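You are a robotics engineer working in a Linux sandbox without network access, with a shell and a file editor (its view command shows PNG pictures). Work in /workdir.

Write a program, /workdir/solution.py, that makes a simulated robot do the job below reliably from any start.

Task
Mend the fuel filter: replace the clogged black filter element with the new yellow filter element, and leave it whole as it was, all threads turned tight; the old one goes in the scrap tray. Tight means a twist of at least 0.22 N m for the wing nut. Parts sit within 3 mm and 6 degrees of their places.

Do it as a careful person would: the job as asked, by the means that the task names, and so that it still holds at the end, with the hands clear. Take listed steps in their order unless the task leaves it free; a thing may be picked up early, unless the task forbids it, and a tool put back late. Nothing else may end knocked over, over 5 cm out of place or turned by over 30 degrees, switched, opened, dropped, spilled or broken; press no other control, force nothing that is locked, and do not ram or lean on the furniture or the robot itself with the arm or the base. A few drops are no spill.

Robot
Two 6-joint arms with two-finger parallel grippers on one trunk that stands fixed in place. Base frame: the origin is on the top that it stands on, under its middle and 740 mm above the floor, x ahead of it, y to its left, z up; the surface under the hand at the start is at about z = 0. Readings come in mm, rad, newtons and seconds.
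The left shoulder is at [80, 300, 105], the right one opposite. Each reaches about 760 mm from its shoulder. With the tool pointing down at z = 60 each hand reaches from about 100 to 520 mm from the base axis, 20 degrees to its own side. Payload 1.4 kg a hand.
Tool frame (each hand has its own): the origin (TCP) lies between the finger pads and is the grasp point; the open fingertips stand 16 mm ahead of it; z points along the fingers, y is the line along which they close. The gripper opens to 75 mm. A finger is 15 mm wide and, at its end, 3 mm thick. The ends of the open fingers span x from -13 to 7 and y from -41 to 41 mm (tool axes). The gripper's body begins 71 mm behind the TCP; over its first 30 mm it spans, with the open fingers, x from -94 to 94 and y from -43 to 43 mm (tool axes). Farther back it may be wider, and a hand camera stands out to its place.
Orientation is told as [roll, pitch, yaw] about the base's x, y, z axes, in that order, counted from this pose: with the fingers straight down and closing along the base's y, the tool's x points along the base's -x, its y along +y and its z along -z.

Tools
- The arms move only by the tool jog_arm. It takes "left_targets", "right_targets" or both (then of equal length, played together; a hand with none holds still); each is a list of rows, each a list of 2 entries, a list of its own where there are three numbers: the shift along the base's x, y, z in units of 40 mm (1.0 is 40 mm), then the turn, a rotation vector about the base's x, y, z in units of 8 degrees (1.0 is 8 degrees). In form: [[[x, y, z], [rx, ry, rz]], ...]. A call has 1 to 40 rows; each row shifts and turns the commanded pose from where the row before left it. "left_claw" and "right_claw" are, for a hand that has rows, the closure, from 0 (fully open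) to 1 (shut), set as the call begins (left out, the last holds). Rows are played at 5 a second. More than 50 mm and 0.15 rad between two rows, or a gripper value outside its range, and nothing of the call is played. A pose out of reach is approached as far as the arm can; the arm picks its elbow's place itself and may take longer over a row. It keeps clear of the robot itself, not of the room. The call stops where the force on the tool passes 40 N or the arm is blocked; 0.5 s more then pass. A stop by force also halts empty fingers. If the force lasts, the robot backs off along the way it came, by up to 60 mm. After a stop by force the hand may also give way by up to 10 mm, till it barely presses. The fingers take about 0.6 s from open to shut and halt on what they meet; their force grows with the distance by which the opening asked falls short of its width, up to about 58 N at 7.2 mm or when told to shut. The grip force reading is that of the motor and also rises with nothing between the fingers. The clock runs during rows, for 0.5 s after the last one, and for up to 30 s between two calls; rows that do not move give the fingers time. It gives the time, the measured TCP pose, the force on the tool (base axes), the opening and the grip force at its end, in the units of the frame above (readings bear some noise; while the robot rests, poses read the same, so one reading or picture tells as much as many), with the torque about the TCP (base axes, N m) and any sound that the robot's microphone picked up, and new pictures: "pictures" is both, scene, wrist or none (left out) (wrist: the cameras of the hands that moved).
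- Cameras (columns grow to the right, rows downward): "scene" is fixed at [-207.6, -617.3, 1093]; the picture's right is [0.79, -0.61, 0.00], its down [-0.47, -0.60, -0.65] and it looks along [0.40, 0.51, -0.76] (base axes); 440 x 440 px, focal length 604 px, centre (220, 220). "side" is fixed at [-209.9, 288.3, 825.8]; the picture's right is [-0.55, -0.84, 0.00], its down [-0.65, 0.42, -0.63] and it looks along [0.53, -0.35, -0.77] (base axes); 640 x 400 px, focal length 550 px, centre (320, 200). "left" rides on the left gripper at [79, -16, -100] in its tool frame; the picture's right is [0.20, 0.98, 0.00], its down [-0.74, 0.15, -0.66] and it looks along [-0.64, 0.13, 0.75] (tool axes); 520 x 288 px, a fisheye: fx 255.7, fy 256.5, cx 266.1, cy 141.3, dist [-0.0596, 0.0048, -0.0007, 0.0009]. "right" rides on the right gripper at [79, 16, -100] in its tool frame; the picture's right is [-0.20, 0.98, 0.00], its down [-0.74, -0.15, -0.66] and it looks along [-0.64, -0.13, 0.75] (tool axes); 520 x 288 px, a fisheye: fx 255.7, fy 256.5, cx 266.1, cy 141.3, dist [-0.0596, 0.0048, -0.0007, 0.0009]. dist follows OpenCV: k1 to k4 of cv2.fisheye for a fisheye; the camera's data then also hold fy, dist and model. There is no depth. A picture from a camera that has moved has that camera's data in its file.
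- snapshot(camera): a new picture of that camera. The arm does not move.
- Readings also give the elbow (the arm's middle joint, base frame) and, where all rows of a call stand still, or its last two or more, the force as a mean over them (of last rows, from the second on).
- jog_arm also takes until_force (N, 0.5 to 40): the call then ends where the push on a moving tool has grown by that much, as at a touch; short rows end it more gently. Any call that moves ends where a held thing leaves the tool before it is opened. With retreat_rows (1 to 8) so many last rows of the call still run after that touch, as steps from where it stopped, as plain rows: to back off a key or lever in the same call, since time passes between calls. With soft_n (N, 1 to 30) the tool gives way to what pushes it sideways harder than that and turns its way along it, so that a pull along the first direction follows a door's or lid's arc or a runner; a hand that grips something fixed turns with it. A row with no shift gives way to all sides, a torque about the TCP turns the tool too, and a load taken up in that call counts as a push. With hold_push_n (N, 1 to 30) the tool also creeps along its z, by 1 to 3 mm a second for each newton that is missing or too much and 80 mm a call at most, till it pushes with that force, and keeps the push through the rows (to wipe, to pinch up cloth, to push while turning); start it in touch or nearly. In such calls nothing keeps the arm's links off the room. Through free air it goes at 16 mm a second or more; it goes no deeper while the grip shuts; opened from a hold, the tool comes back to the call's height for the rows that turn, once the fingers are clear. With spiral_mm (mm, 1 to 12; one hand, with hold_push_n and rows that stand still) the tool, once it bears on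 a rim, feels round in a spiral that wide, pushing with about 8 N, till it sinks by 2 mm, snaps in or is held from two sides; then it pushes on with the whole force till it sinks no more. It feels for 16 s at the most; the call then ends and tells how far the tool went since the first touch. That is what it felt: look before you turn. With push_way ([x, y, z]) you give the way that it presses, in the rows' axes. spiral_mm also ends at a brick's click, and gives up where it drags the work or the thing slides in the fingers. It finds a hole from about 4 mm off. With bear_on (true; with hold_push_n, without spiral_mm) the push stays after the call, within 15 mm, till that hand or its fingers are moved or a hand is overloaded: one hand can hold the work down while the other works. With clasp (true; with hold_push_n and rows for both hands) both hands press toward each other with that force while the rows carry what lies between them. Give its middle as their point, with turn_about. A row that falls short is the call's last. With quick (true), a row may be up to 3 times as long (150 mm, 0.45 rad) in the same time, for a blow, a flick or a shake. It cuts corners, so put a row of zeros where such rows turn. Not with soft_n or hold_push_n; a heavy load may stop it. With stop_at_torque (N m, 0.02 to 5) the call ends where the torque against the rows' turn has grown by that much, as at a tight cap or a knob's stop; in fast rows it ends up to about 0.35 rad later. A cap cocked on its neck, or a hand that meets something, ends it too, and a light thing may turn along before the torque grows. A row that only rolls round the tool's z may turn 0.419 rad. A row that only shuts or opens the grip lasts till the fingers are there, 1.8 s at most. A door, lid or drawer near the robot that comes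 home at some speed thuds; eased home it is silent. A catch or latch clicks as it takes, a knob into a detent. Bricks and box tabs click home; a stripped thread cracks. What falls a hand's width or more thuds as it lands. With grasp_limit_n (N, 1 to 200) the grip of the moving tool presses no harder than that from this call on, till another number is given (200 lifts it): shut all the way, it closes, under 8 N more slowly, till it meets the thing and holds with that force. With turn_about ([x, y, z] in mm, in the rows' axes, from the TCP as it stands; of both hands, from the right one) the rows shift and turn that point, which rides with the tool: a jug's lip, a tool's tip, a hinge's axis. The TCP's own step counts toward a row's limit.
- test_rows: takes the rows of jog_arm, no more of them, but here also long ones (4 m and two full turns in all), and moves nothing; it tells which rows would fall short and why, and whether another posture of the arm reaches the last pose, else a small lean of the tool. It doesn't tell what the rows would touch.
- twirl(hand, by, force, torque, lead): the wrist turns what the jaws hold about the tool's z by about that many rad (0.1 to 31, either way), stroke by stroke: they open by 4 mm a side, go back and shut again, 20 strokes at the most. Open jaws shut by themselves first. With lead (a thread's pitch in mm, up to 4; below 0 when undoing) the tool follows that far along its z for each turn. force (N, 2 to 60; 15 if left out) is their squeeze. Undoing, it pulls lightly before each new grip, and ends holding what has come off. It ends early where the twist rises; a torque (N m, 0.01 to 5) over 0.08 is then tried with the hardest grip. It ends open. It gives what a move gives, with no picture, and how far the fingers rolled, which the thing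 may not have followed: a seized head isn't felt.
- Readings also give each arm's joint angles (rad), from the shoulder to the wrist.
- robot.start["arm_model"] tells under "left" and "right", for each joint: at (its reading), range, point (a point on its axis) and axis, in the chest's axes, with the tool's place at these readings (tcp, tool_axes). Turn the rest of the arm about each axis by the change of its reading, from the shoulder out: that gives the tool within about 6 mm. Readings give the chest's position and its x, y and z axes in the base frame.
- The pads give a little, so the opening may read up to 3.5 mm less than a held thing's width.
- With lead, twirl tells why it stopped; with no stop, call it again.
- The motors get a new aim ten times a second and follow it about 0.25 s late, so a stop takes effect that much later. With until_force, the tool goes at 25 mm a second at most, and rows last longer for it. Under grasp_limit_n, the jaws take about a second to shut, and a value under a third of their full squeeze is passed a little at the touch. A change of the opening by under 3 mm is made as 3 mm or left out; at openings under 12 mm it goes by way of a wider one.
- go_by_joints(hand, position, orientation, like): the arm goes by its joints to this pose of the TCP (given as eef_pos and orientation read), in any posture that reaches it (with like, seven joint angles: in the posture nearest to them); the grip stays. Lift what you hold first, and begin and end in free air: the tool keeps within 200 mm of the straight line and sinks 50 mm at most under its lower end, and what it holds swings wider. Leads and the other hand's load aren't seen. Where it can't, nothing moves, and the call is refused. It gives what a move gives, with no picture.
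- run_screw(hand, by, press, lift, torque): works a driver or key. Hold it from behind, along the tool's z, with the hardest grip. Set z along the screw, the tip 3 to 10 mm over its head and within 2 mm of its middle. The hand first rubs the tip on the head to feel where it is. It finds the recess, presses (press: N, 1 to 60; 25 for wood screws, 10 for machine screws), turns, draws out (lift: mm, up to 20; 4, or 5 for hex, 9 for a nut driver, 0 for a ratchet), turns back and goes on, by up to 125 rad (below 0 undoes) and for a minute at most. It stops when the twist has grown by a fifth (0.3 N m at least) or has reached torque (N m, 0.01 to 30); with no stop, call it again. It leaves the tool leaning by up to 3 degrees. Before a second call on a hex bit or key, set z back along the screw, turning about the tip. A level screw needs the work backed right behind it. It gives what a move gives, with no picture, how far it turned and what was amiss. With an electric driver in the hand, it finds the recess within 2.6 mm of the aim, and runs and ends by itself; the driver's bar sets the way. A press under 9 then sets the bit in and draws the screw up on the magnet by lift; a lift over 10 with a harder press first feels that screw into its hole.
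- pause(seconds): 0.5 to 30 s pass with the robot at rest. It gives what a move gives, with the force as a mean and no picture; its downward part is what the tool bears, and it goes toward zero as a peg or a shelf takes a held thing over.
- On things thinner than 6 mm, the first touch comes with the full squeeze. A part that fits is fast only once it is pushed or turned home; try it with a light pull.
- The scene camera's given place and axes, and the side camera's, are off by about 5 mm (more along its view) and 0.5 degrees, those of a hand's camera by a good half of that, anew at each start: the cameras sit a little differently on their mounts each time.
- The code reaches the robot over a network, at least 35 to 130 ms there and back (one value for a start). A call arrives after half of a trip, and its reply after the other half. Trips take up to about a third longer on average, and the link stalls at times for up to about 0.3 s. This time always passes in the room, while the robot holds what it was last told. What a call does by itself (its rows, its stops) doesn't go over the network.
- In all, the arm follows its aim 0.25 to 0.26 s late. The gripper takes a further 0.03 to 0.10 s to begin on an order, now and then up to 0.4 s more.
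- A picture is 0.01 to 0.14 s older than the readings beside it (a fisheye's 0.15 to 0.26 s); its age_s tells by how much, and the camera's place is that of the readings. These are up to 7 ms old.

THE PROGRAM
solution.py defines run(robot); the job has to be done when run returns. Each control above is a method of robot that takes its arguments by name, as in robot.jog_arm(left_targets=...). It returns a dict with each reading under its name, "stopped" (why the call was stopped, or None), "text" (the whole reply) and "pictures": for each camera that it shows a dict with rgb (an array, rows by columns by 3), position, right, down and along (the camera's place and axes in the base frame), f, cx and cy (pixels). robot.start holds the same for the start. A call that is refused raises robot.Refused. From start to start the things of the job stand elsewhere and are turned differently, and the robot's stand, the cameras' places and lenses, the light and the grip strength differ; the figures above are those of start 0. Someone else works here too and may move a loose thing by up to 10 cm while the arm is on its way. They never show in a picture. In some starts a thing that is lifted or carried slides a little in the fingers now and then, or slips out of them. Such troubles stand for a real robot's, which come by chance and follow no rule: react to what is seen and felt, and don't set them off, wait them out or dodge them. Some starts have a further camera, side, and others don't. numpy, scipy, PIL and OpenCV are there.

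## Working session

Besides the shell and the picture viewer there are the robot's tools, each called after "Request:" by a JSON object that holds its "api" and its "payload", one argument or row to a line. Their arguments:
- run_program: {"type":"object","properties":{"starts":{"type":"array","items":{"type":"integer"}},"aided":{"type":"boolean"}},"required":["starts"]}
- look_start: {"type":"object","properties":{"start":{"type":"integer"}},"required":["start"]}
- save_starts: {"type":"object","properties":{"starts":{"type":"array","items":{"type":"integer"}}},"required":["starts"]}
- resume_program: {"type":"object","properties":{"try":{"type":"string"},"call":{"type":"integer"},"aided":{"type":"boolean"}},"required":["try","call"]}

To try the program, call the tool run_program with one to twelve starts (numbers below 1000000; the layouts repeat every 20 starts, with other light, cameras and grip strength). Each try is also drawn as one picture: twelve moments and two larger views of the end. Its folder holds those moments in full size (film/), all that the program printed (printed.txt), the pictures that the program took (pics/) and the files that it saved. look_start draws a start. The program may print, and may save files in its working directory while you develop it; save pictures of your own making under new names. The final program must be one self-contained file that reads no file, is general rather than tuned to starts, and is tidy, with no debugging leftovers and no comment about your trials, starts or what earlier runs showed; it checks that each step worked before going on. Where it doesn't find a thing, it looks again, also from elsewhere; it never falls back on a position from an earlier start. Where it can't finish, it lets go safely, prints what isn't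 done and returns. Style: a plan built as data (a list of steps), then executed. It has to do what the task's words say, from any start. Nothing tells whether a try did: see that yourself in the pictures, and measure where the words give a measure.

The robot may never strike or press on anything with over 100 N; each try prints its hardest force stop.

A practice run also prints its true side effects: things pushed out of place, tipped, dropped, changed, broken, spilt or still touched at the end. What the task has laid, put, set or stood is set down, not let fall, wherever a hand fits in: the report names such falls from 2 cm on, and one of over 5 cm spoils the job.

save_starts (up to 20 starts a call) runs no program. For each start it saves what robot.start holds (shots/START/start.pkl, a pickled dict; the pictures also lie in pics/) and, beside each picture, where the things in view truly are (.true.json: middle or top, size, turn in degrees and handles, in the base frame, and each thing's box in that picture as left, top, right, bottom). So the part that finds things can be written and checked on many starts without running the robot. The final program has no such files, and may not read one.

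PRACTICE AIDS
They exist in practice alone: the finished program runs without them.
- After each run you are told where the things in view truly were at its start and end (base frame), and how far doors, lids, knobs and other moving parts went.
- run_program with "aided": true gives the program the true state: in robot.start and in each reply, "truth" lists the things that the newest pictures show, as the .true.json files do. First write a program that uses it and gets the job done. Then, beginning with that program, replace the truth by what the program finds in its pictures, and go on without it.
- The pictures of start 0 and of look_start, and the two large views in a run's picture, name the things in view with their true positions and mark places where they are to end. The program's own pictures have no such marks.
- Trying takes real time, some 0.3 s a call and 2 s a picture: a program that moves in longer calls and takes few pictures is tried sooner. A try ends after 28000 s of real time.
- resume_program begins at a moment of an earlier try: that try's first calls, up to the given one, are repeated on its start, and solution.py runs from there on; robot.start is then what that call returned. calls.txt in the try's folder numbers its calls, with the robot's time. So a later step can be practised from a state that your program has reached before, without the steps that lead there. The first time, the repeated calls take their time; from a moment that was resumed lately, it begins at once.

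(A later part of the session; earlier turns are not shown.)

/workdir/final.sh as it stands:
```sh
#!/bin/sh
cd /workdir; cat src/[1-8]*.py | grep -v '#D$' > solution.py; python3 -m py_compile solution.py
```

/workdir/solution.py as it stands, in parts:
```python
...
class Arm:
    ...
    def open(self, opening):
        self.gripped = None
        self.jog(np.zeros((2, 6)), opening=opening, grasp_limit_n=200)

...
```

Request:
{"api": "run_program", "payload": {
  "starts": [117,120,121,122,123,124,125,126,127,128,129,130],
  "aided": true
}}

```text
start 117: the program ran to its end; ended at 1299 s after 666 calls; force stops 0; side effects: none; picture: runs/036_start117/film.png
truly, at the start (base frame, mm): yellow filter element middle [241.0, 148.0, 25.0], turned -25.0 degrees; filter lid middle [243.0, -22.0, 73.0], turned -96.0 degrees; nylon sealing washer middle [243.0, -22.0, 105.0], turned -96.0 degrees; wing nut middle [243.0, -22.0, 120.0], turned -96.0 degrees; scrap top [240.0, -164.0, 4.0], turned -95.0 degrees; pump barrel middle [293.0, -295.0, 36.0], turned -96.0 degrees; delivery valve middle [287.0, -351.0, 23.0], turned -96.0 degrees; pump barrel middle [248.0, -291.0, 36.0], turned -96.0 degrees; copper washer middle [282.0, -403.0, 21.0], turned -96.0 degrees; delivery valve middle [242.0, -346.0, 23.0], turned -96.0 degrees; pump barrel middle [203.0, -286.0, 36.0], turned -96.0 degrees; copper washer middle [237.0, -398.0, 21.0], turned -96.0 degrees; parts board middle [217.0, -366.0, 22.0], turned -96.0 degrees; valve spring middle [276.0, -452.0, 22.0], turned -96.0 degrees; delivery valve middle [197.0, -342.0, 23.0], turned -96.0 degrees; scrap tray middle [240.0, -164.0, 15.0], turned -95.0 degrees
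truly, at the end (base frame, mm): filter lid middle [243.0, -22.0, 73.0], turned -96.0 degrees; nylon sealing washer middle [243.0, -21.0, 105.0], turned -97.0 degrees; wing nut middle [243.0, -22.0, 120.0], turned -62.0 degrees; clogged black filter element middle [242.0, -159.0, 29.0], turned -115.0 degrees; scrap top [240.0, -164.0, 4.0], turned -95.0 degrees; pump barrel middle [293.0, -295.0, 36.0], turned -96.0 degrees; pump barrel middle [248.0, -291.0, 36.0], turned -96.0 degrees; delivery valve middle [287.0, -351.0, 23.0], turned -96.0 degrees; delivery valve middle [242.0, -346.0, 23.0], turned -96.0 degrees; pump barrel middle [203.0, -286.0, 36.0], turned -96.0 degrees; copper washer middle [282.0, -403.0, 21.0], turned -96.0 degrees; copper washer middle [237.0, -398.0, 21.0], turned -96.0 degrees; parts board middle [217.0, -366.0, 22.0], turned -96.0 degrees; delivery valve middle [197.0, -342.0, 23.0], turned -96.0 degrees; copper washer middle [192.0, -393.0, 21.0], turned -96.0 degrees; pump barrel middle [158.0, -281.0, 36.0], turned -96.0 degrees
Done: the filter has its new element, the wing nut is tight, the old element is in the scrap tray.

start 120: the program ran to its end; ended at 1228 s after 655 calls; force stops 0; side effects: none; picture: runs/036_start120/film.png
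truly, at the start (base frame, mm): yellow filter element middle [287.0, 200.0, 25.0], turned -48.0 degrees; filter lid middle [248.0, 41.0, 73.0], turned -87.0 degrees; nylon sealing washer middle [248.0, 41.0, 105.0], turned -87.0 degrees; wing nut middle [248.0, 41.0, 120.0], turned -87.0 degrees; scrap top [290.0, -111.0, 4.0], turned -75.0 degrees; delivery valve middle [340.0, -279.0, 23.0], turned -87.0 degrees; copper washer middle [342.0, -330.0, 21.0], turned -87.0 degrees; pump barrel middle [337.0, -223.0, 36.0], turned -87.0 degrees; valve spring middle [344.0, -380.0, 22.0], turned -87.0 degrees; delivery valve middle [295.0, -281.0, 23.0], turned -87.0 degrees; copper washer middle [297.0, -333.0, 21.0], turned -87.0 degrees; pump barrel middle [292.0, -225.0, 36.0], turned -87.0 degrees; valve spring middle [300.0, -382.0, 22.0], turned -87.0 degrees; parts board middle [273.0, -304.0, 22.0], turned -87.0 degrees; delivery valve middle [250.0, -283.0, 23.0], turned -87.0 degrees; copper washer middle [252.0, -335.0, 21.0], turned -87.0 degrees
truly, at the end (base frame, mm): yellow filter element middle [247.0, 41.0, 43.0], turned -76.0 degrees; filter lid middle [247.0, 41.0, 73.0], turned -88.0 degrees; nylon sealing washer middle [247.0, 41.0, 105.0], turned -90.0 degrees; wing nut middle [248.0, 41.0, 120.0], turned -56.0 degrees; clogged black filter element middle [287.0, -110.0, 29.0], turned -108.0 degrees; scrap top [290.0, -111.0, 4.0], turned -75.0 degrees; copper washer middle [252.0, -335.0, 21.0], turned -87.0 degrees; copper washer middle [297.0, -333.0, 21.0], turned -87.0 degrees; valve spring middle [255.0, -385.0, 22.0], turned -87.0 degrees; valve spring middle [300.0, -382.0, 22.0], turned -87.0 degrees; copper washer middle [207.0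, -337.0, 21.0], turned -87.0 degrees; delivery valve middle [250.0, -283.0, 23.0], turned -87.0 degrees; delivery valve middle [295.0, -281.0, 23.0], turned -87.0 degrees; copper washer middle [342.0, -330.0, 21.0], turned -87.0 degrees; valve spring middle [210.0, -387.0, 22.0], turned -87.0 degrees; parts board middle [273.0, -304.0, 22.0], turned -87.0 degrees
Done: the filter has its new element, the wing nut is tight, the old element is in the scrap tray.

start 121: the program ran to its end; ended at 1431 s after 705 calls; force stops 0; side effects: none; picture: runs/036_start121/film.png
truly, at the start (base frame, mm): yellow filter element middle [213.0, 137.0, 25.0], turned -176.0 degrees; filter lid middle [295.0, 26.0, 73.0], turned -93.0 degrees; nylon sealing washer middle [295.0, 26.0, 105.0], turned -93.0 degrees; wing nut middle [295.0, 26.0, 120.0], turned -93.0 degrees; scrap top [266.0, -121.0, 4.0], turned -83.0 degrees; pump barrel middle [360.0, -244.0, 36.0], turned -93.0 degrees; delivery valve middle [358.0, -300.0, 23.0], turned -93.0 degrees; copper washer middle [355.0, -352.0, 21.0], turned -93.0 degrees; pump barrel middle [315.0, -242.0, 36.0], turned -93.0 degrees; delivery valve middle [313.0, -298.0, 23.0], turned -93.0 degrees; copper washer middle [311.0, -350.0, 21.0], turned -93.0 degrees; valve spring middle [353.0, -402.0, 22.0], turned -93.0 degrees; parts board middle [289.0, -319.0, 22.0], turned -93.0 degrees; pump barrel middle [271.0, -240.0, 36.0], turned -93.0 degrees; delivery valve middle [268.0, -296.0, 23.0], turned -93.0 degrees; valve spring middle [308.0, -400.0, 22.0], turned -93.0 degrees
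truly, at the end (base frame, mm): filter lid middle [295.0, 26.0, 73.0], turned -92.0 degrees; nylon sealing washer middle [295.0, 26.0, 105.0], turned -89.0 degrees; wing nut middle [295.0, 26.0, 120.0], turned -50.0 degrees; clogged black filter element middle [268.0, -120.0, 29.0], turned -106.0 degrees; scrap top [266.0, -121.0, 4.0], turned -83.0 degrees; copper washer middle [311.0, -350.0, 21.0], turned -93.0 degrees; copper washer middle [266.0, -348.0, 21.0], turned -93.0 degrees; delivery valve middle [313.0, -298.0, 23.0], turned -93.0 degrees; delivery valve middle [268.0, -296.0, 23.0], turned -93.0 degrees; copper washer middle [355.0, -352.0, 21.0], turned -93.0 degrees; valve spring middle [308.0, -400.0, 22.0], turned -93.0 degrees; parts board middle [289.0, -319.0, 22.0], turned -93.0 degrees; pump barrel middle [315.0, -242.0, 36.0], turned -93.0 degrees; valve spring middle [263.0, -398.0, 22.0], turned -93.0 degrees; pump barrel middle [271.0, -240.0, 36.0], turned -93.0 degrees; copper washer middle [221.0, -346.0, 21.0], turned -93.0 degrees
Trouble in 'put the washer on the stud': the washer is not between the fingers
Done: the filter has its new element, the wing nut is tight, the old element is in the scrap tray.

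start 122: the program ran to its end; ended at 1319 s after 657 calls; force stops 0; side effects: none; picture: runs/036_start122/film.png
truly, at the start (base frame, mm): yellow filter element middle [165.0, 116.0, 25.0], turned 23.0 degrees; filter lid middle [248.0, -26.0, 73.0], turned -86.0 degrees; nylon sealing washer middle [248.0, -26.0, 105.0], turned -86.0 degrees; wing nut middle [248.0, -26.0, 120.0], turned -86.0 degrees; scrap top [231.0, -180.0, 4.0], turned -74.0 degrees; pump barrel middle [345.0, -286.0, 36.0], turned -86.0 degrees; delivery valve middle [349.0, -342.0, 23.0], turned -86.0 degrees; pump barrel middle [300.0, -290.0, 36.0], turned -86.0 degrees; delivery valve middle [304.0, -345.0, 23.0], turned -86.0 degrees; copper washer middle [352.0, -394.0, 21.0], turned -86.0 degrees; pump barrel middle [255.0, -293.0, 36.0], turned -86.0 degrees; parts board middle [283.0, -369.0, 22.0], turned -86.0 degrees; copper washer middle [307.0, -397.0, 21.0], turned -86.0 degrees; delivery valve middle [259.0, -349.0, 23.0], turned -86.0 degrees; valve spring middle [356.0, -444.0, 22.0], turned -86.0 degrees; copper washer middle [263.0, -401.0, 21.0], turned -86.0 degrees
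truly, at the end (base frame, mm): filter lid middle [248.0, -25.0, 73.0], turned -87.0 degrees; nylon sealing washer middle [247.0, -25.0, 105.0], turned -87.0 degrees; wing nut middle [248.0, -26.0, 120.0], turned 119.0 degrees; clogged black filter element middle [232.0, -180.0, 29.0], turned -106.0 degrees; scrap top [231.0, -180.0, 4.0], turned -74.0 degrees; pump barrel middle [255.0, -293.0, 36.0], turned -86.0 degrees; pump barrel middle [300.0, -290.0, 36.0], turned -86.0 degrees; delivery valve middle [259.0, -349.0, 23.0], turned -86.0 degrees; delivery valve middle [304.0, -345.0, 23.0], turned -86.0 degrees; pump barrel middle [210.0, -296.0, 36.0], turned -86.0 degrees; pump barrel middle [345.0, -286.0, 36.0], turned -86.0 degrees; parts board middle [283.0, -369.0, 22.0], turned -86.0 degrees; copper washer middle [263.0, -401.0, 21.0], turned -86.0 degrees; copper washer middle [307.0, -397.0, 21.0], turned -86.0 degrees; delivery valve middle [214.0, -352.0, 23.0], turned -86.0 degrees; delivery valve middle [349.0, -342.0, 23.0], turned -86.0 degrees
Done: the filter has its new element, the wing nut is tight, the old element is in the scrap tray.

start 123: the program ran to its end; ended at 1222 s after 629 calls; force stops 0; side effects: none; picture: runs/036_start123/film.png
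truly, at the start (base frame, mm): yellow filter element middle [389.0, 5.0, 25.0], turned -119.0 degrees; filter lid middle [258.0, 49.0, 73.0], turned -92.0 degrees; nylon sealing washer middle [258.0, 49.0, 105.0], turned -92.0 degrees; wing nut middle [258.0, 49.0, 120.0], turned -92.0 degrees; scrap top [242.0, -98.0, 4.0], turned -89.0 degrees; delivery valve middle [323.0, -277.0, 23.0], turned -92.0 degrees; copper washer middle [320.0, -329.0, 21.0], turned -92.0 degrees; pump barrel middle [325.0, -221.0, 36.0], turned -92.0 degrees; valve spring middle [318.0, -379.0, 22.0], turned -92.0 degrees; delivery valve middle [278.0, -275.0, 23.0], turned -92.0 degrees; copper washer middle [276.0, -327.0, 21.0], turned -92.0 degrees; pump barrel middle [280.0, -219.0, 36.0], turned -92.0 degrees; valve spring middle [273.0, -377.0, 22.0], turned -92.0 degrees; parts board middle [254.0, -296.0, 22.0], turned -92.0 degrees; delivery valve middle [233.0, -273.0, 23.0], turned -92.0 degrees; copper washer middle [231.0, -325.0, 21.0], turned -92.0 degrees
truly, at the end (base frame, mm): yellow filter element middle [259.0, 50.0, 43.0], turned -129.0 degrees; filter lid middle [258.0, 50.0, 73.0], turned -90.0 degrees; nylon sealing washer middle [258.0, 50.0, 105.0], turned -91.0 degrees; wing nut middle [258.0, 49.0, 120.0], turned -56.0 degrees; clogged black filter element middle [245.0, -94.0, 29.0], turned -105.0 degrees; scrap top [242.0, -98.0, 4.0], turned -89.0 degrees; copper washer middle [276.0, -327.0, 21.0], turned -92.0 degrees; valve spring middle [273.0, -377.0, 22.0], turned -92.0 degrees; copper washer middle [231.0, -325.0, 21.0], turned -92.0 degrees; copper washer middle [320.0, -329.0, 21.0], turned -92.0 degrees; valve spring middle [229.0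, -375.0, 22.0], turned -92.0 degrees; valve spring middle [318.0, -379.0, 22.0], turned -92.0 degrees; delivery valve middle [278.0, -275.0, 23.0], turned -92.0 degrees; delivery valve middle [233.0, -273.0, 23.0], turned -92.0 degrees; delivery valve middle [323.0, -277.0, 23.0], turned -92.0 degrees; parts board middle [254.0, -296.0, 22.0], turned -92.0 degrees
Done: the filter has its new element, the wing nut is tight, the old element is in the scrap tray.

start 124: the program ran to its end; ended at 1347 s after 674 calls; force stops 0; side effects: none; picture: runs/036_start124/film.png
truly, at the start (base frame, mm): yellow filter element middle [110.0, 72.0, 25.0], turned 169.0 degrees; filter lid middle [245.0, -82.0, 73.0], turned -83.0 degrees; nylon sealing washer middle [245.0, -82.0, 105.0], turned -83.0 degrees; wing nut middle [245.0, -82.0, 120.0], turned -83.0 degrees; scrap top [244.0, -248.0, 4.0], turned -81.0 degrees; pump barrel middle [353.0, -339.0, 36.0], turned -83.0 degrees; pump barrel middle [308.0, -344.0, 36.0], turned -83.0 degrees; delivery valve middle [359.0, -394.0, 23.0], turned -83.0 degrees; pump barrel middle [263.0, -349.0, 36.0], turned -83.0 degrees; delivery valve middle [314.0, -399.0, 23.0], turned -83.0 degrees; copper washer middle [365.0, -446.0, 21.0], turned -83.0 degrees; parts board middle [295.0, -424.0, 22.0], turned -83.0 degrees; scrap tray middle [244.0, -248.0, 15.0], turned -81.0 degrees; delivery valve middle [270.0, -405.0, 23.0], turned -83.0 degrees; copper washer middle [320.0, -451.0, 21.0], turned -83.0 degrees; pump barrel middle [219.0, -354.0, 36.0], turned -83.0 degrees
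truly, at the end (base frame, mm): yellow filter element middle [245.0, -82.0, 43.0], turned 134.0 degrees; filter lid middle [245.0, -82.0, 73.0], turned -83.0 degrees; nylon sealing washer middle [245.0, -81.0, 105.0], turned -84.0 degrees; wing nut middle [245.0, -82.0, 120.0], turned -133.0 degrees; clogged black filter element middle [243.0, -250.0, 29.0], turned -75.0 degrees; scrap top [244.0, -248.0, 4.0], turned -81.0 degrees; pump barrel middle [263.0, -349.0, 36.0], turned -83.0 degrees; pump barrel middle [308.0, -344.0, 36.0], turned -83.0 degrees; pump barrel middle [219.0, -354.0, 36.0], turned -83.0 degrees; pump barrel middle [353.0, -339.0, 36.0], turned -83.0 degrees; delivery valve middle [270.0, -405.0, 23.0], turned -83.0 degrees; delivery valve middle [314.0, -399.0, 23.0], turned -83.0 degrees; parts board middle [295.0, -424.0, 22.0], turned -83.0 degrees; delivery valve middle [225.0, -410.0, 23.0], turned -83.0 degrees; scrap tray middle [244.0, -248.0, 15.0], turned -81.0 degrees; delivery valve middle [359.0, -394.0, 23.0], turned -83.0 degrees
Done: the filter has its new element, the wing nut is tight, the old element is in the scrap tray.

start 125: the program ran to its end; ended at 1337 s after 681 calls; force stops 0; side effects: none; picture: runs/036_start125/film.png
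truly, at the start (base frame, mm): yellow filter element middle [145.0, 44.0, 25.0], turned -151.0 degrees; filter lid middle [290.0, 14.0, 73.0], turned -89.0 degrees; nylon sealing washer middle [290.0, 14.0, 105.0], turned -89.0 degrees; wing nut middle [290.0, 14.0, 120.0], turned -89.0 degrees; scrap top [229.0, -117.0, 4.0], turned -98.0 degrees; pump barrel middle [371.0, -252.0, 36.0], turned -89.0 degrees; delivery valve middle [372.0, -308.0, 23.0], turned -89.0 degrees; pump barrel middle [326.0, -253.0, 36.0], turned -89.0 degrees; copper washer middle [373.0, -360.0, 21.0], turned -89.0 degrees; delivery valve middle [327.0, -309.0, 23.0], turned -89.0 degrees; copper washer middle [328.0, -361.0, 21.0], turned -89.0 degrees; parts board middle [305.0, -331.0, 22.0], turned -89.0 degrees; pump barrel middle [281.0, -253.0, 36.0], turned -89.0 degrees; delivery valve middle [282.0, -309.0, 23.0], turned -89.0 degrees; valve spring middle [373.0, -410.0, 22.0], turned -89.0 degrees; copper washer middle [283.0, -361.0, 21.0], turned -89.0 degrees
truly, at the end (base frame, mm): yellow filter element middle [290.0, 14.0, 43.0], turned -130.0 degrees; filter lid middle [289.0, 14.0, 73.0], turned -89.0 degrees; nylon sealing washer middle [289.0, 14.0, 105.0], turned -88.0 degrees; wing nut middle [290.0, 14.0, 120.0], turned -72.0 degrees; clogged black filter element middle [231.0, -116.0, 29.0], turned -106.0 degrees; scrap top [229.0, -117.0, 4.0], turned -98.0 degrees; copper washer middle [283.0, -361.0, 21.0], turned -89.0 degrees; copper washer middle [238.0, -362.0, 21.0], turned -89.0 degrees; delivery valve middle [282.0, -309.0, 23.0], turned -89.0 degrees; delivery valve middle [237.0, -310.0, 23.0], turned -89.0 degrees; pump barrel middle [281.0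, -253.0, 36.0], turned -89.0 degrees; pump barrel middle [236.0, -254.0, 36.0], turned -89.0 degrees; copper washer middle [328.0, -361.0, 21.0], turned -89.0 degrees; parts board middle [305.0, -331.0, 22.0], turned -89.0 degrees; delivery valve middle [327.0, -309.0, 23.0], turned -89.0 degrees; valve spring middle [283.0, -411.0, 22.0], turned -89.0 degrees
Done: the filter has its new element, the wing nut is tight, the old element is in the scrap tray.

start 126: the program ran to its end; ended at 1279 s after 655 calls; force stops 0; side effects: none; picture: runs/036_start126/film.png
truly, at the start (base frame, mm): yellow filter element middle [124.0, 116.0, 25.0], turned -52.0 degrees; filter lid middle [244.0, 32.0, 73.0], turned -84.0 degrees; nylon sealing washer middle [244.0, 32.0, 105.0], turned -84.0 degrees; wing nut middle [244.0, 32.0, 120.0], turned -84.0 degrees; scrap top [268.0, -111.0, 4.0], turned -90.0 degrees; delivery valve middle [357.0, -281.0, 23.0], turned -84.0 degrees; copper washer middle [363.0, -332.0, 21.0], turned -84.0 degrees; pump barrel middle [351.0, -225.0, 36.0], turned -84.0 degrees; delivery valve middle [312.0, -286.0, 23.0], turned -84.0 degrees; copper washer middle [318.0, -337.0, 21.0], turned -84.0 degrees; valve spring middle [369.0, -382.0, 22.0], turned -84.0 degrees; pump barrel middle [306.0, -230.0, 36.0], turned -84.0 degrees; parts board middle [293.0, -310.0, 22.0], turned -84.0 degrees; valve spring middle [324.0, -387.0, 22.0], turned -84.0 degrees; delivery valve middle [268.0, -291.0, 23.0], turned -84.0 degrees; copper washer middle [274.0, -342.0, 21.0], turned -84.0 degrees
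truly, at the end (base frame, mm): yellow filter element middle [245.0, 32.0, 43.0], turned -39.0 degrees; filter lid middle [244.0, 32.0, 73.0], turned -84.0 degrees; nylon sealing washer middle [244.0, 32.0, 105.0], turned -89.0 degrees; wing nut middle [244.0, 32.0, 120.0], turned -56.0 degrees; clogged black filter element middle [266.0, -112.0, 29.0], turned -102.0 degrees; scrap top [268.0, -111.0, 4.0], turned -90.0 degrees; copper washer middle [274.0, -342.0, 21.0], turned -84.0 degrees; copper washer middle [229.0, -347.0, 21.0], turned -84.0 degrees; copper washer middle [318.0, -337.0, 21.0], turned -84.0 degrees; valve spring middle [279.0, -392.0, 22.0], turned -84.0 degrees; delivery valve middle [268.0, -291.0, 23.0], turned -84.0 degrees; valve spring middle [234.0, -397.0, 22.0], turned -84.0 degrees; delivery valve middle [223.0, -296.0, 23.0], turned -84.0 degrees; valve spring middle [324.0, -387.0, 22.0], turned -84.0 degrees; delivery valve middle [312.0, -286.0, 23.0], turned -84.0 degrees; parts board middle [293.0, -310.0, 22.0], turned -84.0 degrees
Done: the filter has its new element, the wing nut is tight, the old element is in the scrap tray.

start 127: the program ran to its end; ended at 1331 s after 695 calls; force stops 0; side effects: none; picture: runs/036_start127/film.png
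truly, at the start (base frame, mm): yellow filter element middle [223.0, 350.0, 25.0], turned 173.0 degrees; filter lid middle [292.0, 132.0, 73.0], turned -95.0 degrees; nylon sealing washer middle [292.0, 132.0, 105.0], turned -95.0 degrees; wing nut middle [292.0, 132.0, 120.0], turned -95.0 degrees; scrap top [193.0, 5.0, 4.0], turned -125.0 degrees; valve spring middle [329.0, -298.0, 22.0], turned -95.0 degrees; copper washer middle [333.0, -248.0, 21.0], turned -95.0 degrees; valve spring middle [284.0, -294.0, 22.0], turned -95.0 degrees; delivery valve middle [338.0, -197.0, 23.0], turned -95.0 degrees; copper washer middle [289.0, -244.0, 21.0], turned -95.0 degrees; delivery valve middle [294.0, -192.0, 23.0], turned -95.0 degrees; pump barrel middle [344.0, -141.0, 36.0], turned -95.0 degrees; fuel filter leaflet middle [575.0, 220.0, 133.0], turned -105.0 degrees; valve spring middle [239.0, -290.0, 22.0], turned -95.0 degrees; copper washer middle [244.0, -240.0, 21.0], turned -95.0 degrees; parts board middle [269.0, -212.0, 22.0], turned -95.0 degrees
truly, at the end (base frame, mm): filter lid middle [291.0, 133.0, 73.0], turned -96.0 degrees; nylon sealing washer middle [291.0, 133.0, 105.0], turned -96.0 degrees; wing nut middle [292.0, 132.0, 120.0], turned 33.0 degrees; clogged black filter element middle [193.0, 5.0, 29.0], turned -126.0 degrees; scrap top [193.0, 5.0, 4.0], turned -125.0 degrees; valve spring middle [284.0, -294.0, 22.0], turned -95.0 degrees; valve spring middle [239.0, -290.0, 22.0], turned -95.0 degrees; valve spring middle [329.0, -298.0, 22.0], turned -95.0 degrees; valve spring middle [194.0, -285.0, 22.0], turned -95.0 degrees; copper washer middle [289.0, -244.0, 21.0], turned -95.0 degrees; copper washer middle [244.0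, -240.0, 21.0], turned -95.0 degrees; copper washer middle [333.0, -248.0, 21.0], turned -95.0 degrees; valve holder middle [162.0, -393.0, 24.0], turned -95.0 degrees; copper washer middle [199.0, -236.0, 21.0], turned -95.0 degrees; delivery valve middle [294.0, -192.0, 23.0], turned -95.0 degrees; delivery valve middle [249.0, -188.0, 23.0], turned -95.0 degrees
Trouble in 'put the wing nut on the stud': the wing nut is not between the fingers
Done: the filter has its new element, the wing nut is tight, the old element is in the scrap tray.

start 128: the program ran to its end; ended at 1278 s after 658 calls; force stops 0; side effects: none; picture: runs/036_start128/film.png
truly, at the start (base frame, mm): yellow filter element middle [235.0, 188.0, 25.0], turned 96.0 degrees; filter lid middle [281.0, 28.0, 73.0], turned -97.0 degrees; nylon sealing washer middle [281.0, 28.0, 105.0], turned -97.0 degrees; wing nut middle [281.0, 28.0, 120.0], turned -97.0 degrees; scrap top [301.0, -118.0, 4.0], turned -73.0 degrees; pump barrel middle [326.0, -246.0, 36.0], turned -97.0 degrees; delivery valve middle [319.0, -302.0, 23.0], turned -97.0 degrees; copper washer middle [313.0, -353.0, 21.0], turned -97.0 degrees; pump barrel middle [281.0, -241.0, 36.0], turned -97.0 degrees; delivery valve middle [274.0, -296.0, 23.0], turned -97.0 degrees; valve spring middle [307.0, -403.0, 22.0], turned -97.0 degrees; copper washer middle [268.0, -348.0, 21.0], turned -97.0 degrees; parts board middle [249.0, -315.0, 22.0], turned -97.0 degrees; pump barrel middle [236.0, -235.0, 36.0], turned -97.0 degrees; valve spring middle [262.0, -398.0, 22.0], turned -97.0 degrees; delivery valve middle [230.0, -291.0, 23.0], turned -97.0 degrees
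truly, at the end (base frame, mm): yellow filter element middle [281.0, 29.0, 43.0], turned 76.0 degrees; filter lid middle [280.0, 28.0, 73.0], turned -87.0 degrees; nylon sealing washer middle [280.0, 29.0, 105.0], turned -87.0 degrees; wing nut middle [281.0, 28.0, 120.0], turned -51.0 degrees; clogged black filter element middle [300.0, -119.0, 29.0], turned -116.0 degrees; scrap top [301.0, -118.0, 4.0], turned -73.0 degrees; copper washer middle [268.0, -348.0, 21.0], turned -97.0 degrees; copper washer middle [223.0, -343.0, 21.0], turned -97.0 degrees; copper washer middle [313.0, -353.0, 21.0], turned -97.0 degrees; delivery valve middle [274.0, -296.0, 23.0], turned -97.0 degrees; valve spring middle [262.0, -398.0, 22.0], turned -97.0 degrees; delivery valve middle [230.0, -291.0, 23.0], turned -97.0 degrees; delivery valve middle [319.0, -302.0, 23.0], turned -97.0 degrees; valve spring middle [217.0, -392.0, 22.0], turned -97.0 degrees; valve spring middle [307.0, -403.0, 22.0], turned -97.0 degrees; parts board middle [249.0, -315.0, 22.0], turned -97.0 degrees
Done: the filter has its new element, the wing nut is tight, the old element is in the scrap tray.

start 129: the program ran to its end; ended at 1347 s after 741 calls; force stops 0; side effects: none; picture: runs/036_start129/film.png
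truly, at the start (base frame, mm): yellow filter element middle [125.0, 80.0, 25.0], turned -7.0 degrees; filter lid middle [263.0, 34.0, 73.0], turned -95.0 degrees; nylon sealing washer middle [263.0, 34.0, 105.0], turned -95.0 degrees; wing nut middle [263.0, 34.0, 120.0], turned -95.0 degrees; scrap top [153.0, -99.0, 4.0], turned -104.0 degrees; pump barrel middle [316.0, -239.0, 36.0], turned -95.0 degrees; delivery valve middle [311.0, -295.0, 23.0], turned -95.0 degrees; copper washer middle [306.0, -346.0, 21.0], turned -95.0 degrees; pump barrel middle [271.0, -235.0, 36.0], turned -95.0 degrees; delivery valve middle [266.0, -291.0, 23.0], turned -95.0 degrees; valve spring middle [301.0, -396.0, 22.0], turned -95.0 degrees; copper washer middle [261.0, -342.0, 21.0], turned -95.0 degrees; parts board middle [241.0, -310.0, 22.0], turned -95.0 degrees; valve spring middle [257.0, -392.0, 22.0], turned -95.0 degrees; pump barrel middle [226.0, -231.0, 36.0], turned -95.0 degrees; delivery valve middle [221.0, -287.0, 23.0], turned -95.0 degrees
truly, at the end (base frame, mm): element spring middle [262.0, 34.0, 76.0], turned -163.0 degrees; filter lid middle [263.0, 35.0, 73.0], turned -61.0 degrees; nylon sealing washer middle [263.0, 35.0, 105.0], turned -89.0 degrees; wing nut middle [263.0, 34.0, 120.0], turned 120.0 degrees; clogged black filter element middle [156.0, -101.0, 29.0], turned -119.0 degrees; scrap top [153.0, -99.0, 4.0], turned -104.0 degrees; copper washer middle [261.0, -342.0, 21.0], turned -95.0 degrees; copper washer middle [306.0, -346.0, 21.0], turned -95.0 degrees; copper washer middle [216.0, -338.0, 21.0], turned -95.0 degrees; valve spring middle [257.0, -392.0, 22.0], turned -95.0 degrees; delivery valve middle [266.0, -291.0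, 23.0], turned -95.0 degrees; valve spring middle [301.0, -396.0, 22.0], turned -95.0 degrees; delivery valve middle [311.0, -295.0, 23.0], turned -95.0 degrees; valve spring middle [212.0, -388.0, 22.0], turned -95.0 degrees; delivery valve middle [221.0, -287.0, 23.0], turned -95.0 degrees; parts board middle [241.0, -310.0, 22.0], turned -95.0 degrees
Done: the filter has its new element, the wing nut is tight, the old element is in the scrap tray.

start 130: the program ran to its end; ended at 1378 s after 706 calls; force stops 0; side effects: none; picture: runs/036_start130/film.png
truly, at the start (base frame, mm): yellow filter element middle [272.0, 119.0, 25.0], turned 54.0 degrees; filter lid middle [217.0, 25.0, 73.0], turned -90.0 degrees; nylon sealing washer middle [217.0, 26.0, 105.0], turned -90.0 degrees; wing nut middle [217.0, 25.0, 120.0], turned -90.0 degrees; scrap top [240.0, -116.0, 4.0], turned -86.0 degrees; pump barrel middle [292.0, -242.0, 36.0], turned -90.0 degrees; delivery valve middle [292.0, -298.0, 23.0], turned -90.0 degrees; copper washer middle [292.0, -350.0, 21.0], turned -90.0 degrees; valve spring middle [291.0, -400.0, 22.0], turned -90.0 degrees; pump barrel middle [247.0, -242.0, 36.0], turned -90.0 degrees; delivery valve middle [247.0, -298.0, 23.0], turned -90.0 degrees; copper washer middle [247.0, -350.0, 21.0], turned -90.0 degrees; parts board middle [224.0, -320.0, 22.0], turned -90.0 degrees; valve spring middle [246.0, -400.0, 22.0], turned -90.0 degrees; pump barrel middle [202.0, -241.0, 36.0], turned -90.0 degrees; delivery valve middle [202.0, -297.0, 23.0], turned -90.0 degrees
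truly, at the end (base frame, mm): yellow filter element middle [216.0, 25.0, 43.0], turned 34.0 degrees; filter lid middle [216.0, 25.0, 73.0], turned -92.0 degrees; nylon sealing washer middle [216.0, 26.0, 105.0], turned -92.0 degrees; wing nut middle [217.0, 25.0, 120.0], turned -60.0 degrees; clogged black filter element middle [241.0, -115.0, 29.0], turned -109.0 degrees; scrap top [240.0, -116.0, 4.0], turned -86.0 degrees; copper washer middle [292.0, -350.0, 21.0], turned -90.0 degrees; copper washer middle [247.0, -350.0, 21.0], turned -90.0 degrees; delivery valve middle [292.0, -298.0, 23.0], turned -90.0 degrees; delivery valve middle [247.0, -298.0, 23.0], turned -90.0 degrees; valve spring middle [291.0, -400.0, 22.0], turned -90.0 degrees; valve spring middle [246.0, -400.0, 22.0], turned -90.0 degrees; pump barrel middle [292.0, -242.0, 36.0], turned -90.0 degrees; copper washer middle [202.0, -349.0, 21.0], turned -90.0 degrees; pump barrel middle [247.0, -242.0, 36.0], turned -90.0 degrees; parts board middle [224.0, -320.0, 22.0], turned -90.0 degrees
Done: the filter has its new element, the wing nut is tight, the old element is in the scrap tray.
```

```bash
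cd /workdir && ./final.sh; cp -r src src_v6; for r in runs/036_*; do echo $r $(grep -E "RIG|grip washer" $r/out.txt | awk '{print $4}') "| free" $(grep "stroke -" $r/out.txt | sed 's/.*, \([-0-9.]*\)\] \[.*/\1/' | tail -4 | tr '\n' ' ') "| twist" $(grep " twist" $r/out.txt | sed 's/.*, \([-0-9.]*\)\] \([-0-9.]*\).*/\1@\2/' | tail -4 | tr '\n' ' '); done; grep -B9 -A12 TROUBLE runs/036_start121/out.txt | cut -c1-150; echo; grep -B9 -A12 TROUBLE runs/036_start127/out.txt | cut -c1-150; tail -16 runs/036_start127/out.txt | cut -c1-150
```

```text
runs/036_start117 0 21.1 21.1 | free 0.06 0.04 0.02 -0.03 | twist 0.23@-79.6 0.41@-80.2 0.45@-81.6
runs/036_start120 0 21.1 21.1 | free 0.05 0.05 0.04 -0.05 | twist 0.15@104.2 0.34@103.8 0.52@102.6
runs/036_start121 6.5 7.2 21.4 21.1 | free 0.0 0.05 0.05 -0.01 | twist 0.2@107.3 0.47@106.7
runs/036_start122 0 21.7 21.7 | free 0.08 0.04 0.06 -0.04 | twist 0.2@-78.1 0.38@-78.8 0.38@-80.4 0.5@-82.1
runs/036_start123 0 21.3 21.3 | free 0.05 0.03 0.06 -0.05 | twist 0.21@105.0 0.39@104.3 0.46@102.9
runs/036_start124 6.5 7.3 21.9 21.9 | free 0.03 0.03 0.03 -0.11 | twist 0.2@-152.9 0.35@-153.4 0.44@-154.7
runs/036_start125 6.5 7.4 21.1 21.1 | free 0.06 0.03 0.1 -0.1 | twist 0.17@88.4 0.42@88.3 0.6@87.1
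runs/036_start126 0 21.4 21.2 | free 0.09 0.06 0.06 -0.03 | twist 0.16@104.3 0.39@103.9 0.5@102.4
runs/036_start127 0 22.0 22.0 | free 0.03 0.04 0.03 -0.11 | twist 0.3@-166.0 0.4@-166.8 0.46@-167.9
runs/036_start128 -3.5 23.4 21.0 21.0 | free 0.08 0.03 0.04 -0.04 | twist 0.17@109.7 0.39@109.1 0.44@107.7
runs/036_start129 0 21.4 21.4 | free 0.05 0.01 0.06 0.0 | twist 0.24@101.6 0.41@101.2 0.47@99.5
runs/036_start130 0 21.4 21.4 | free 0.04 0.03 0.02 -0.03 | twist 0.29@98.6 0.45@98.2
[472]    self [ 0.2   0.12  0.11  0.01  0.01 -0.02] 0.53 128
[472]    sight lid [ 0.19  0.23 -0.84 -0.03 -0.    0.  ] 0.51 294 z 43.16 yaw -52 err [ 0.2  0.2 -1.3] tilt 0/0
[472] STEP put the washer on the stud
[472]   hold left 0.1 [0 0]
[480]    lowered 49 1.1 3.2
[481]    sight washer [ 0.8  -1.77 -0.22 -0.   -0.02 -0.  ] 0.60 82 z -0.42 yaw -14 err [ 3.  -0.4 -0.4] tilt 0/0
[485]    lowered 24 1.5 2.5
[488]    settled [-0.9  -0.31 -0.59]
[489]    sight washer [ 0.63  0.44  0.05  0.    0.01 -0.  ] 0.05 83 z -0.37 yaw -14 err [-60.4  29.1  -0.4] tilt 0/0
[489] TROUBLE the washer is not between the fingers
[491]   hold left 0.1 [0.4 0. ]
[493]    sight washer [ 1.37  1.98  0.05 -0.    0.   -0.  ] 0.05 83 z -0.37 yaw 9 err [-59.6  30.6  -0.4] tilt 0/0
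[505]    cand 0 [345.37 215.53] 1.85 [0.   0.51 0.63 0.7  0.7  0.71 0.75]
[505]    cand 0 [381.62 110.53] 0.03 [0.   0.03 0.08 0.1  0.11 0.34 0.38]
[505]   locate washer 0 err [1.6 0.4 0. ] tilt 0/0
[505]   hold left 0.1 [0 0]
[513]    lowered 49 -0.8 3.4
[514]    sight washer [ 0.81 -0.03 -0.19  0.03 -0.04  0.  ] 0.65 83 z -0.19 yaw -17 err [ 2.4  0.3 -0.2] tilt 0/0
[518]    lowered 24 1.4 1.2
[520]    lowered 3 1.5 1.7
[521]    down 2.15 2.05 [-1.82, 0.44, 2.16] [2.64 0.21 5.09]
[521]    height -2.1

[501]    self [ 0.17  0.1   0.08  0.02 -0.03 -0.02] 0.55 152
[501]    sight washer [ 0.35  0.44 -0.32 -0.05  0.01 -0.  ] 0.47 71 z 100.68 yaw -35 err [ 1.3 -0.6 -0.3] tilt 0/0
[501] STEP put the wing nut on the stud
[501]   hold left 0.05 [-0.  0.]
[507]    lowered 36 1.3 1.1
[508]    sight wing nut [ 1.55  0.53  0.1   0.03  0.05 -8.96] 0.48 143 z 0.11 yaw -8 err [0.3 1.4 0.6] tilt 0/0
[514]    lowered 36 0.4 1.6
[517]    settled [-0.67 -0.33 -0.32]
[518]    sight wing nut [-0.6  -1.31 -0.09  0.02 -0.   -0.28] 0.11 136 z 0.02 yaw -18 err [-60.3  29.1   0.5] tilt 0/0
[518] TROUBLE the wing nut is not between the fingers
[522]   hold left 0.05 [-0.  0.]
[528]    lowered 36 0.0 2.7
[529]    sight wing nut [ 2.05  2.1  -0.04  0.   -0.   -1.15] 0.14 142 z 0.07 yaw -19 err [-57.7  32.5   0.6] tilt 0/0
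[541]    cand 0 [350.47 242.17] 0.22 [0.   0.   0.36 0.38 0.38 0.39 0.47]
[541]    cand 0 [291.72 202.17] 0.00 [0.   0.   0.   0.   0.   0.   0.36]
[541]   locate wing nut 0 err [0.7 0.6 0.5] tilt 0/0
[542]   hold left -0.26 [0.5]
[548]    lowered 37 0.4 2.1
[549]    sight wing nut [-2.37  0.1  -0.29 -0.07 -0.    5.11] 0.59 148 z -0.29 yaw -178 err [-1.7  0.7  0.2] tilt 0/0
[555]    lowered 35 -0.6 4.8
[557]    lowered 4 1.5 1.7
[558]    down 2.20 1.49 [1.22, -0.04, 2.58] [0.87 0.55 4.48]
[677]    settled [ 0.27 -0.43 -0.26]
[678]   grip wing nut 16.9 53.9
[680]   stroke -183 of -183 [0.11, 0.05, 0.03] [ 0.39 -0.58 -0.11 -0.89  0.43  0.33] 16.9
[682]    self [ 0.39  0.33  0.17  0.02 -0.06  0.06] 0.56 126
[682]    sight wing nut [ 0.38 -0.14 -0.31  0.04  0.07  1.39] 0.51 141 z 109.45 yaw -124 err [ 0.4 -0.1 -0.1] tilt 0/0
[686]    settled [-0.05  0.38 -0.24]
[687]   grip wing nut 16.9 53.6
[688]    >> ['stopped in row 20 (left hand): the torque grew by the amount asked; the commanded pose is now the measured one']
[688]   stroke -42 of -182 [-0.03, 0.0, -0.11] [0. 0. 0. 0. 0. 0.] 15.8
[690]    twist [0.17, 0.05, 0.3] -166.0 15.8
[691]    twist [0.06, -0.31, 0.4] -166.8 15.8
[692]    twist [0.13, 0.11, 0.46] -167.9 15.8
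[694]    self [-0.14 -0.32  0.05 -0.06  0.02 -0.04] 0.61 137
[694]    sight wing nut [-0.01 -0.11 -0.46  0.09 -0.03  1.74] 0.53 140 z 108.84 yaw -147 err [-0.  -0.1 -0.7] tilt 0/0
[694] STEP take the hands away
[695] cpu 54.961659053
```

```bash
cd /workdir && ls && wc solution.py && grep -n -i "truth\|open(\|imwrite\|pickle" solution.py | head; cat dev/endsheet.py; python -c "import ast;ast.parse(open('solution.py').read())"
```

```text
__pycache__
dev
dump.py
final.sh
kin.py
mk.sh
pics
runs
shots
solution.py
solution_v5.py
src
src_v1
src_v2
src_v3
src_v4
src_v5
src_v6
start0
 1768 10356 85093 solution.py
761:    def open(self, opening):
784:            self.open(opening)
1303:            arm.open(self.gape(name))
1409:        arm.open(arm.opening + 27)
1591:            arm.open(max(arm.opening, 45))
1665:            self.arm.open(NUT_GAPE)
1717:            self.arm.open(NUT_GAPE)
1722:                self.arm.open(NUT_GAPE)
import json,glob,sys,numpy as np,cv2
studs={100:(248,41),101:(295,26),102:(248,-26),103:(258,49),104:(245,-82),105:(290,14),106:(244,32),107:(292,132),108:(281,28),109:(263,34),110:(217,25),111:(290,-50)}
rows=[]
for s,st in studs.items():
    fs=sorted(f for f in glob.glob(f'runs/030_start{s}/pics/*.json') if 'left' in f or 'right' in f)
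    visits=[];cur=[]
    for f in fs:
        j=json.load(open(f));p=np.array(j['position']);a=np.array(j['along'])
        tip=p+a*135
        if np.linalg.norm(tip[:2]-st)<45: cur.append(f)
        elif cur: visits.append(cur);cur=[]
    if cur: visits.append(cur)
    # visits from the end: nut, washer, lid, spring, element
    ims=[cv2.imread(visits[k][-1].replace('.json','.png'))[40:288,150:390] for k in (-4,-1)]
    im=np.hstack(ims);cv2.putText(im,str(s),(4,20),0,0.7,(0,0,255),2);rows.append(im)
    print(s,len(visits))
cv2.imwrite('/tmp/sheet.png',np.vstack([np.hstack(rows[i:i+3]) for i in range(0,12,3)]))
```

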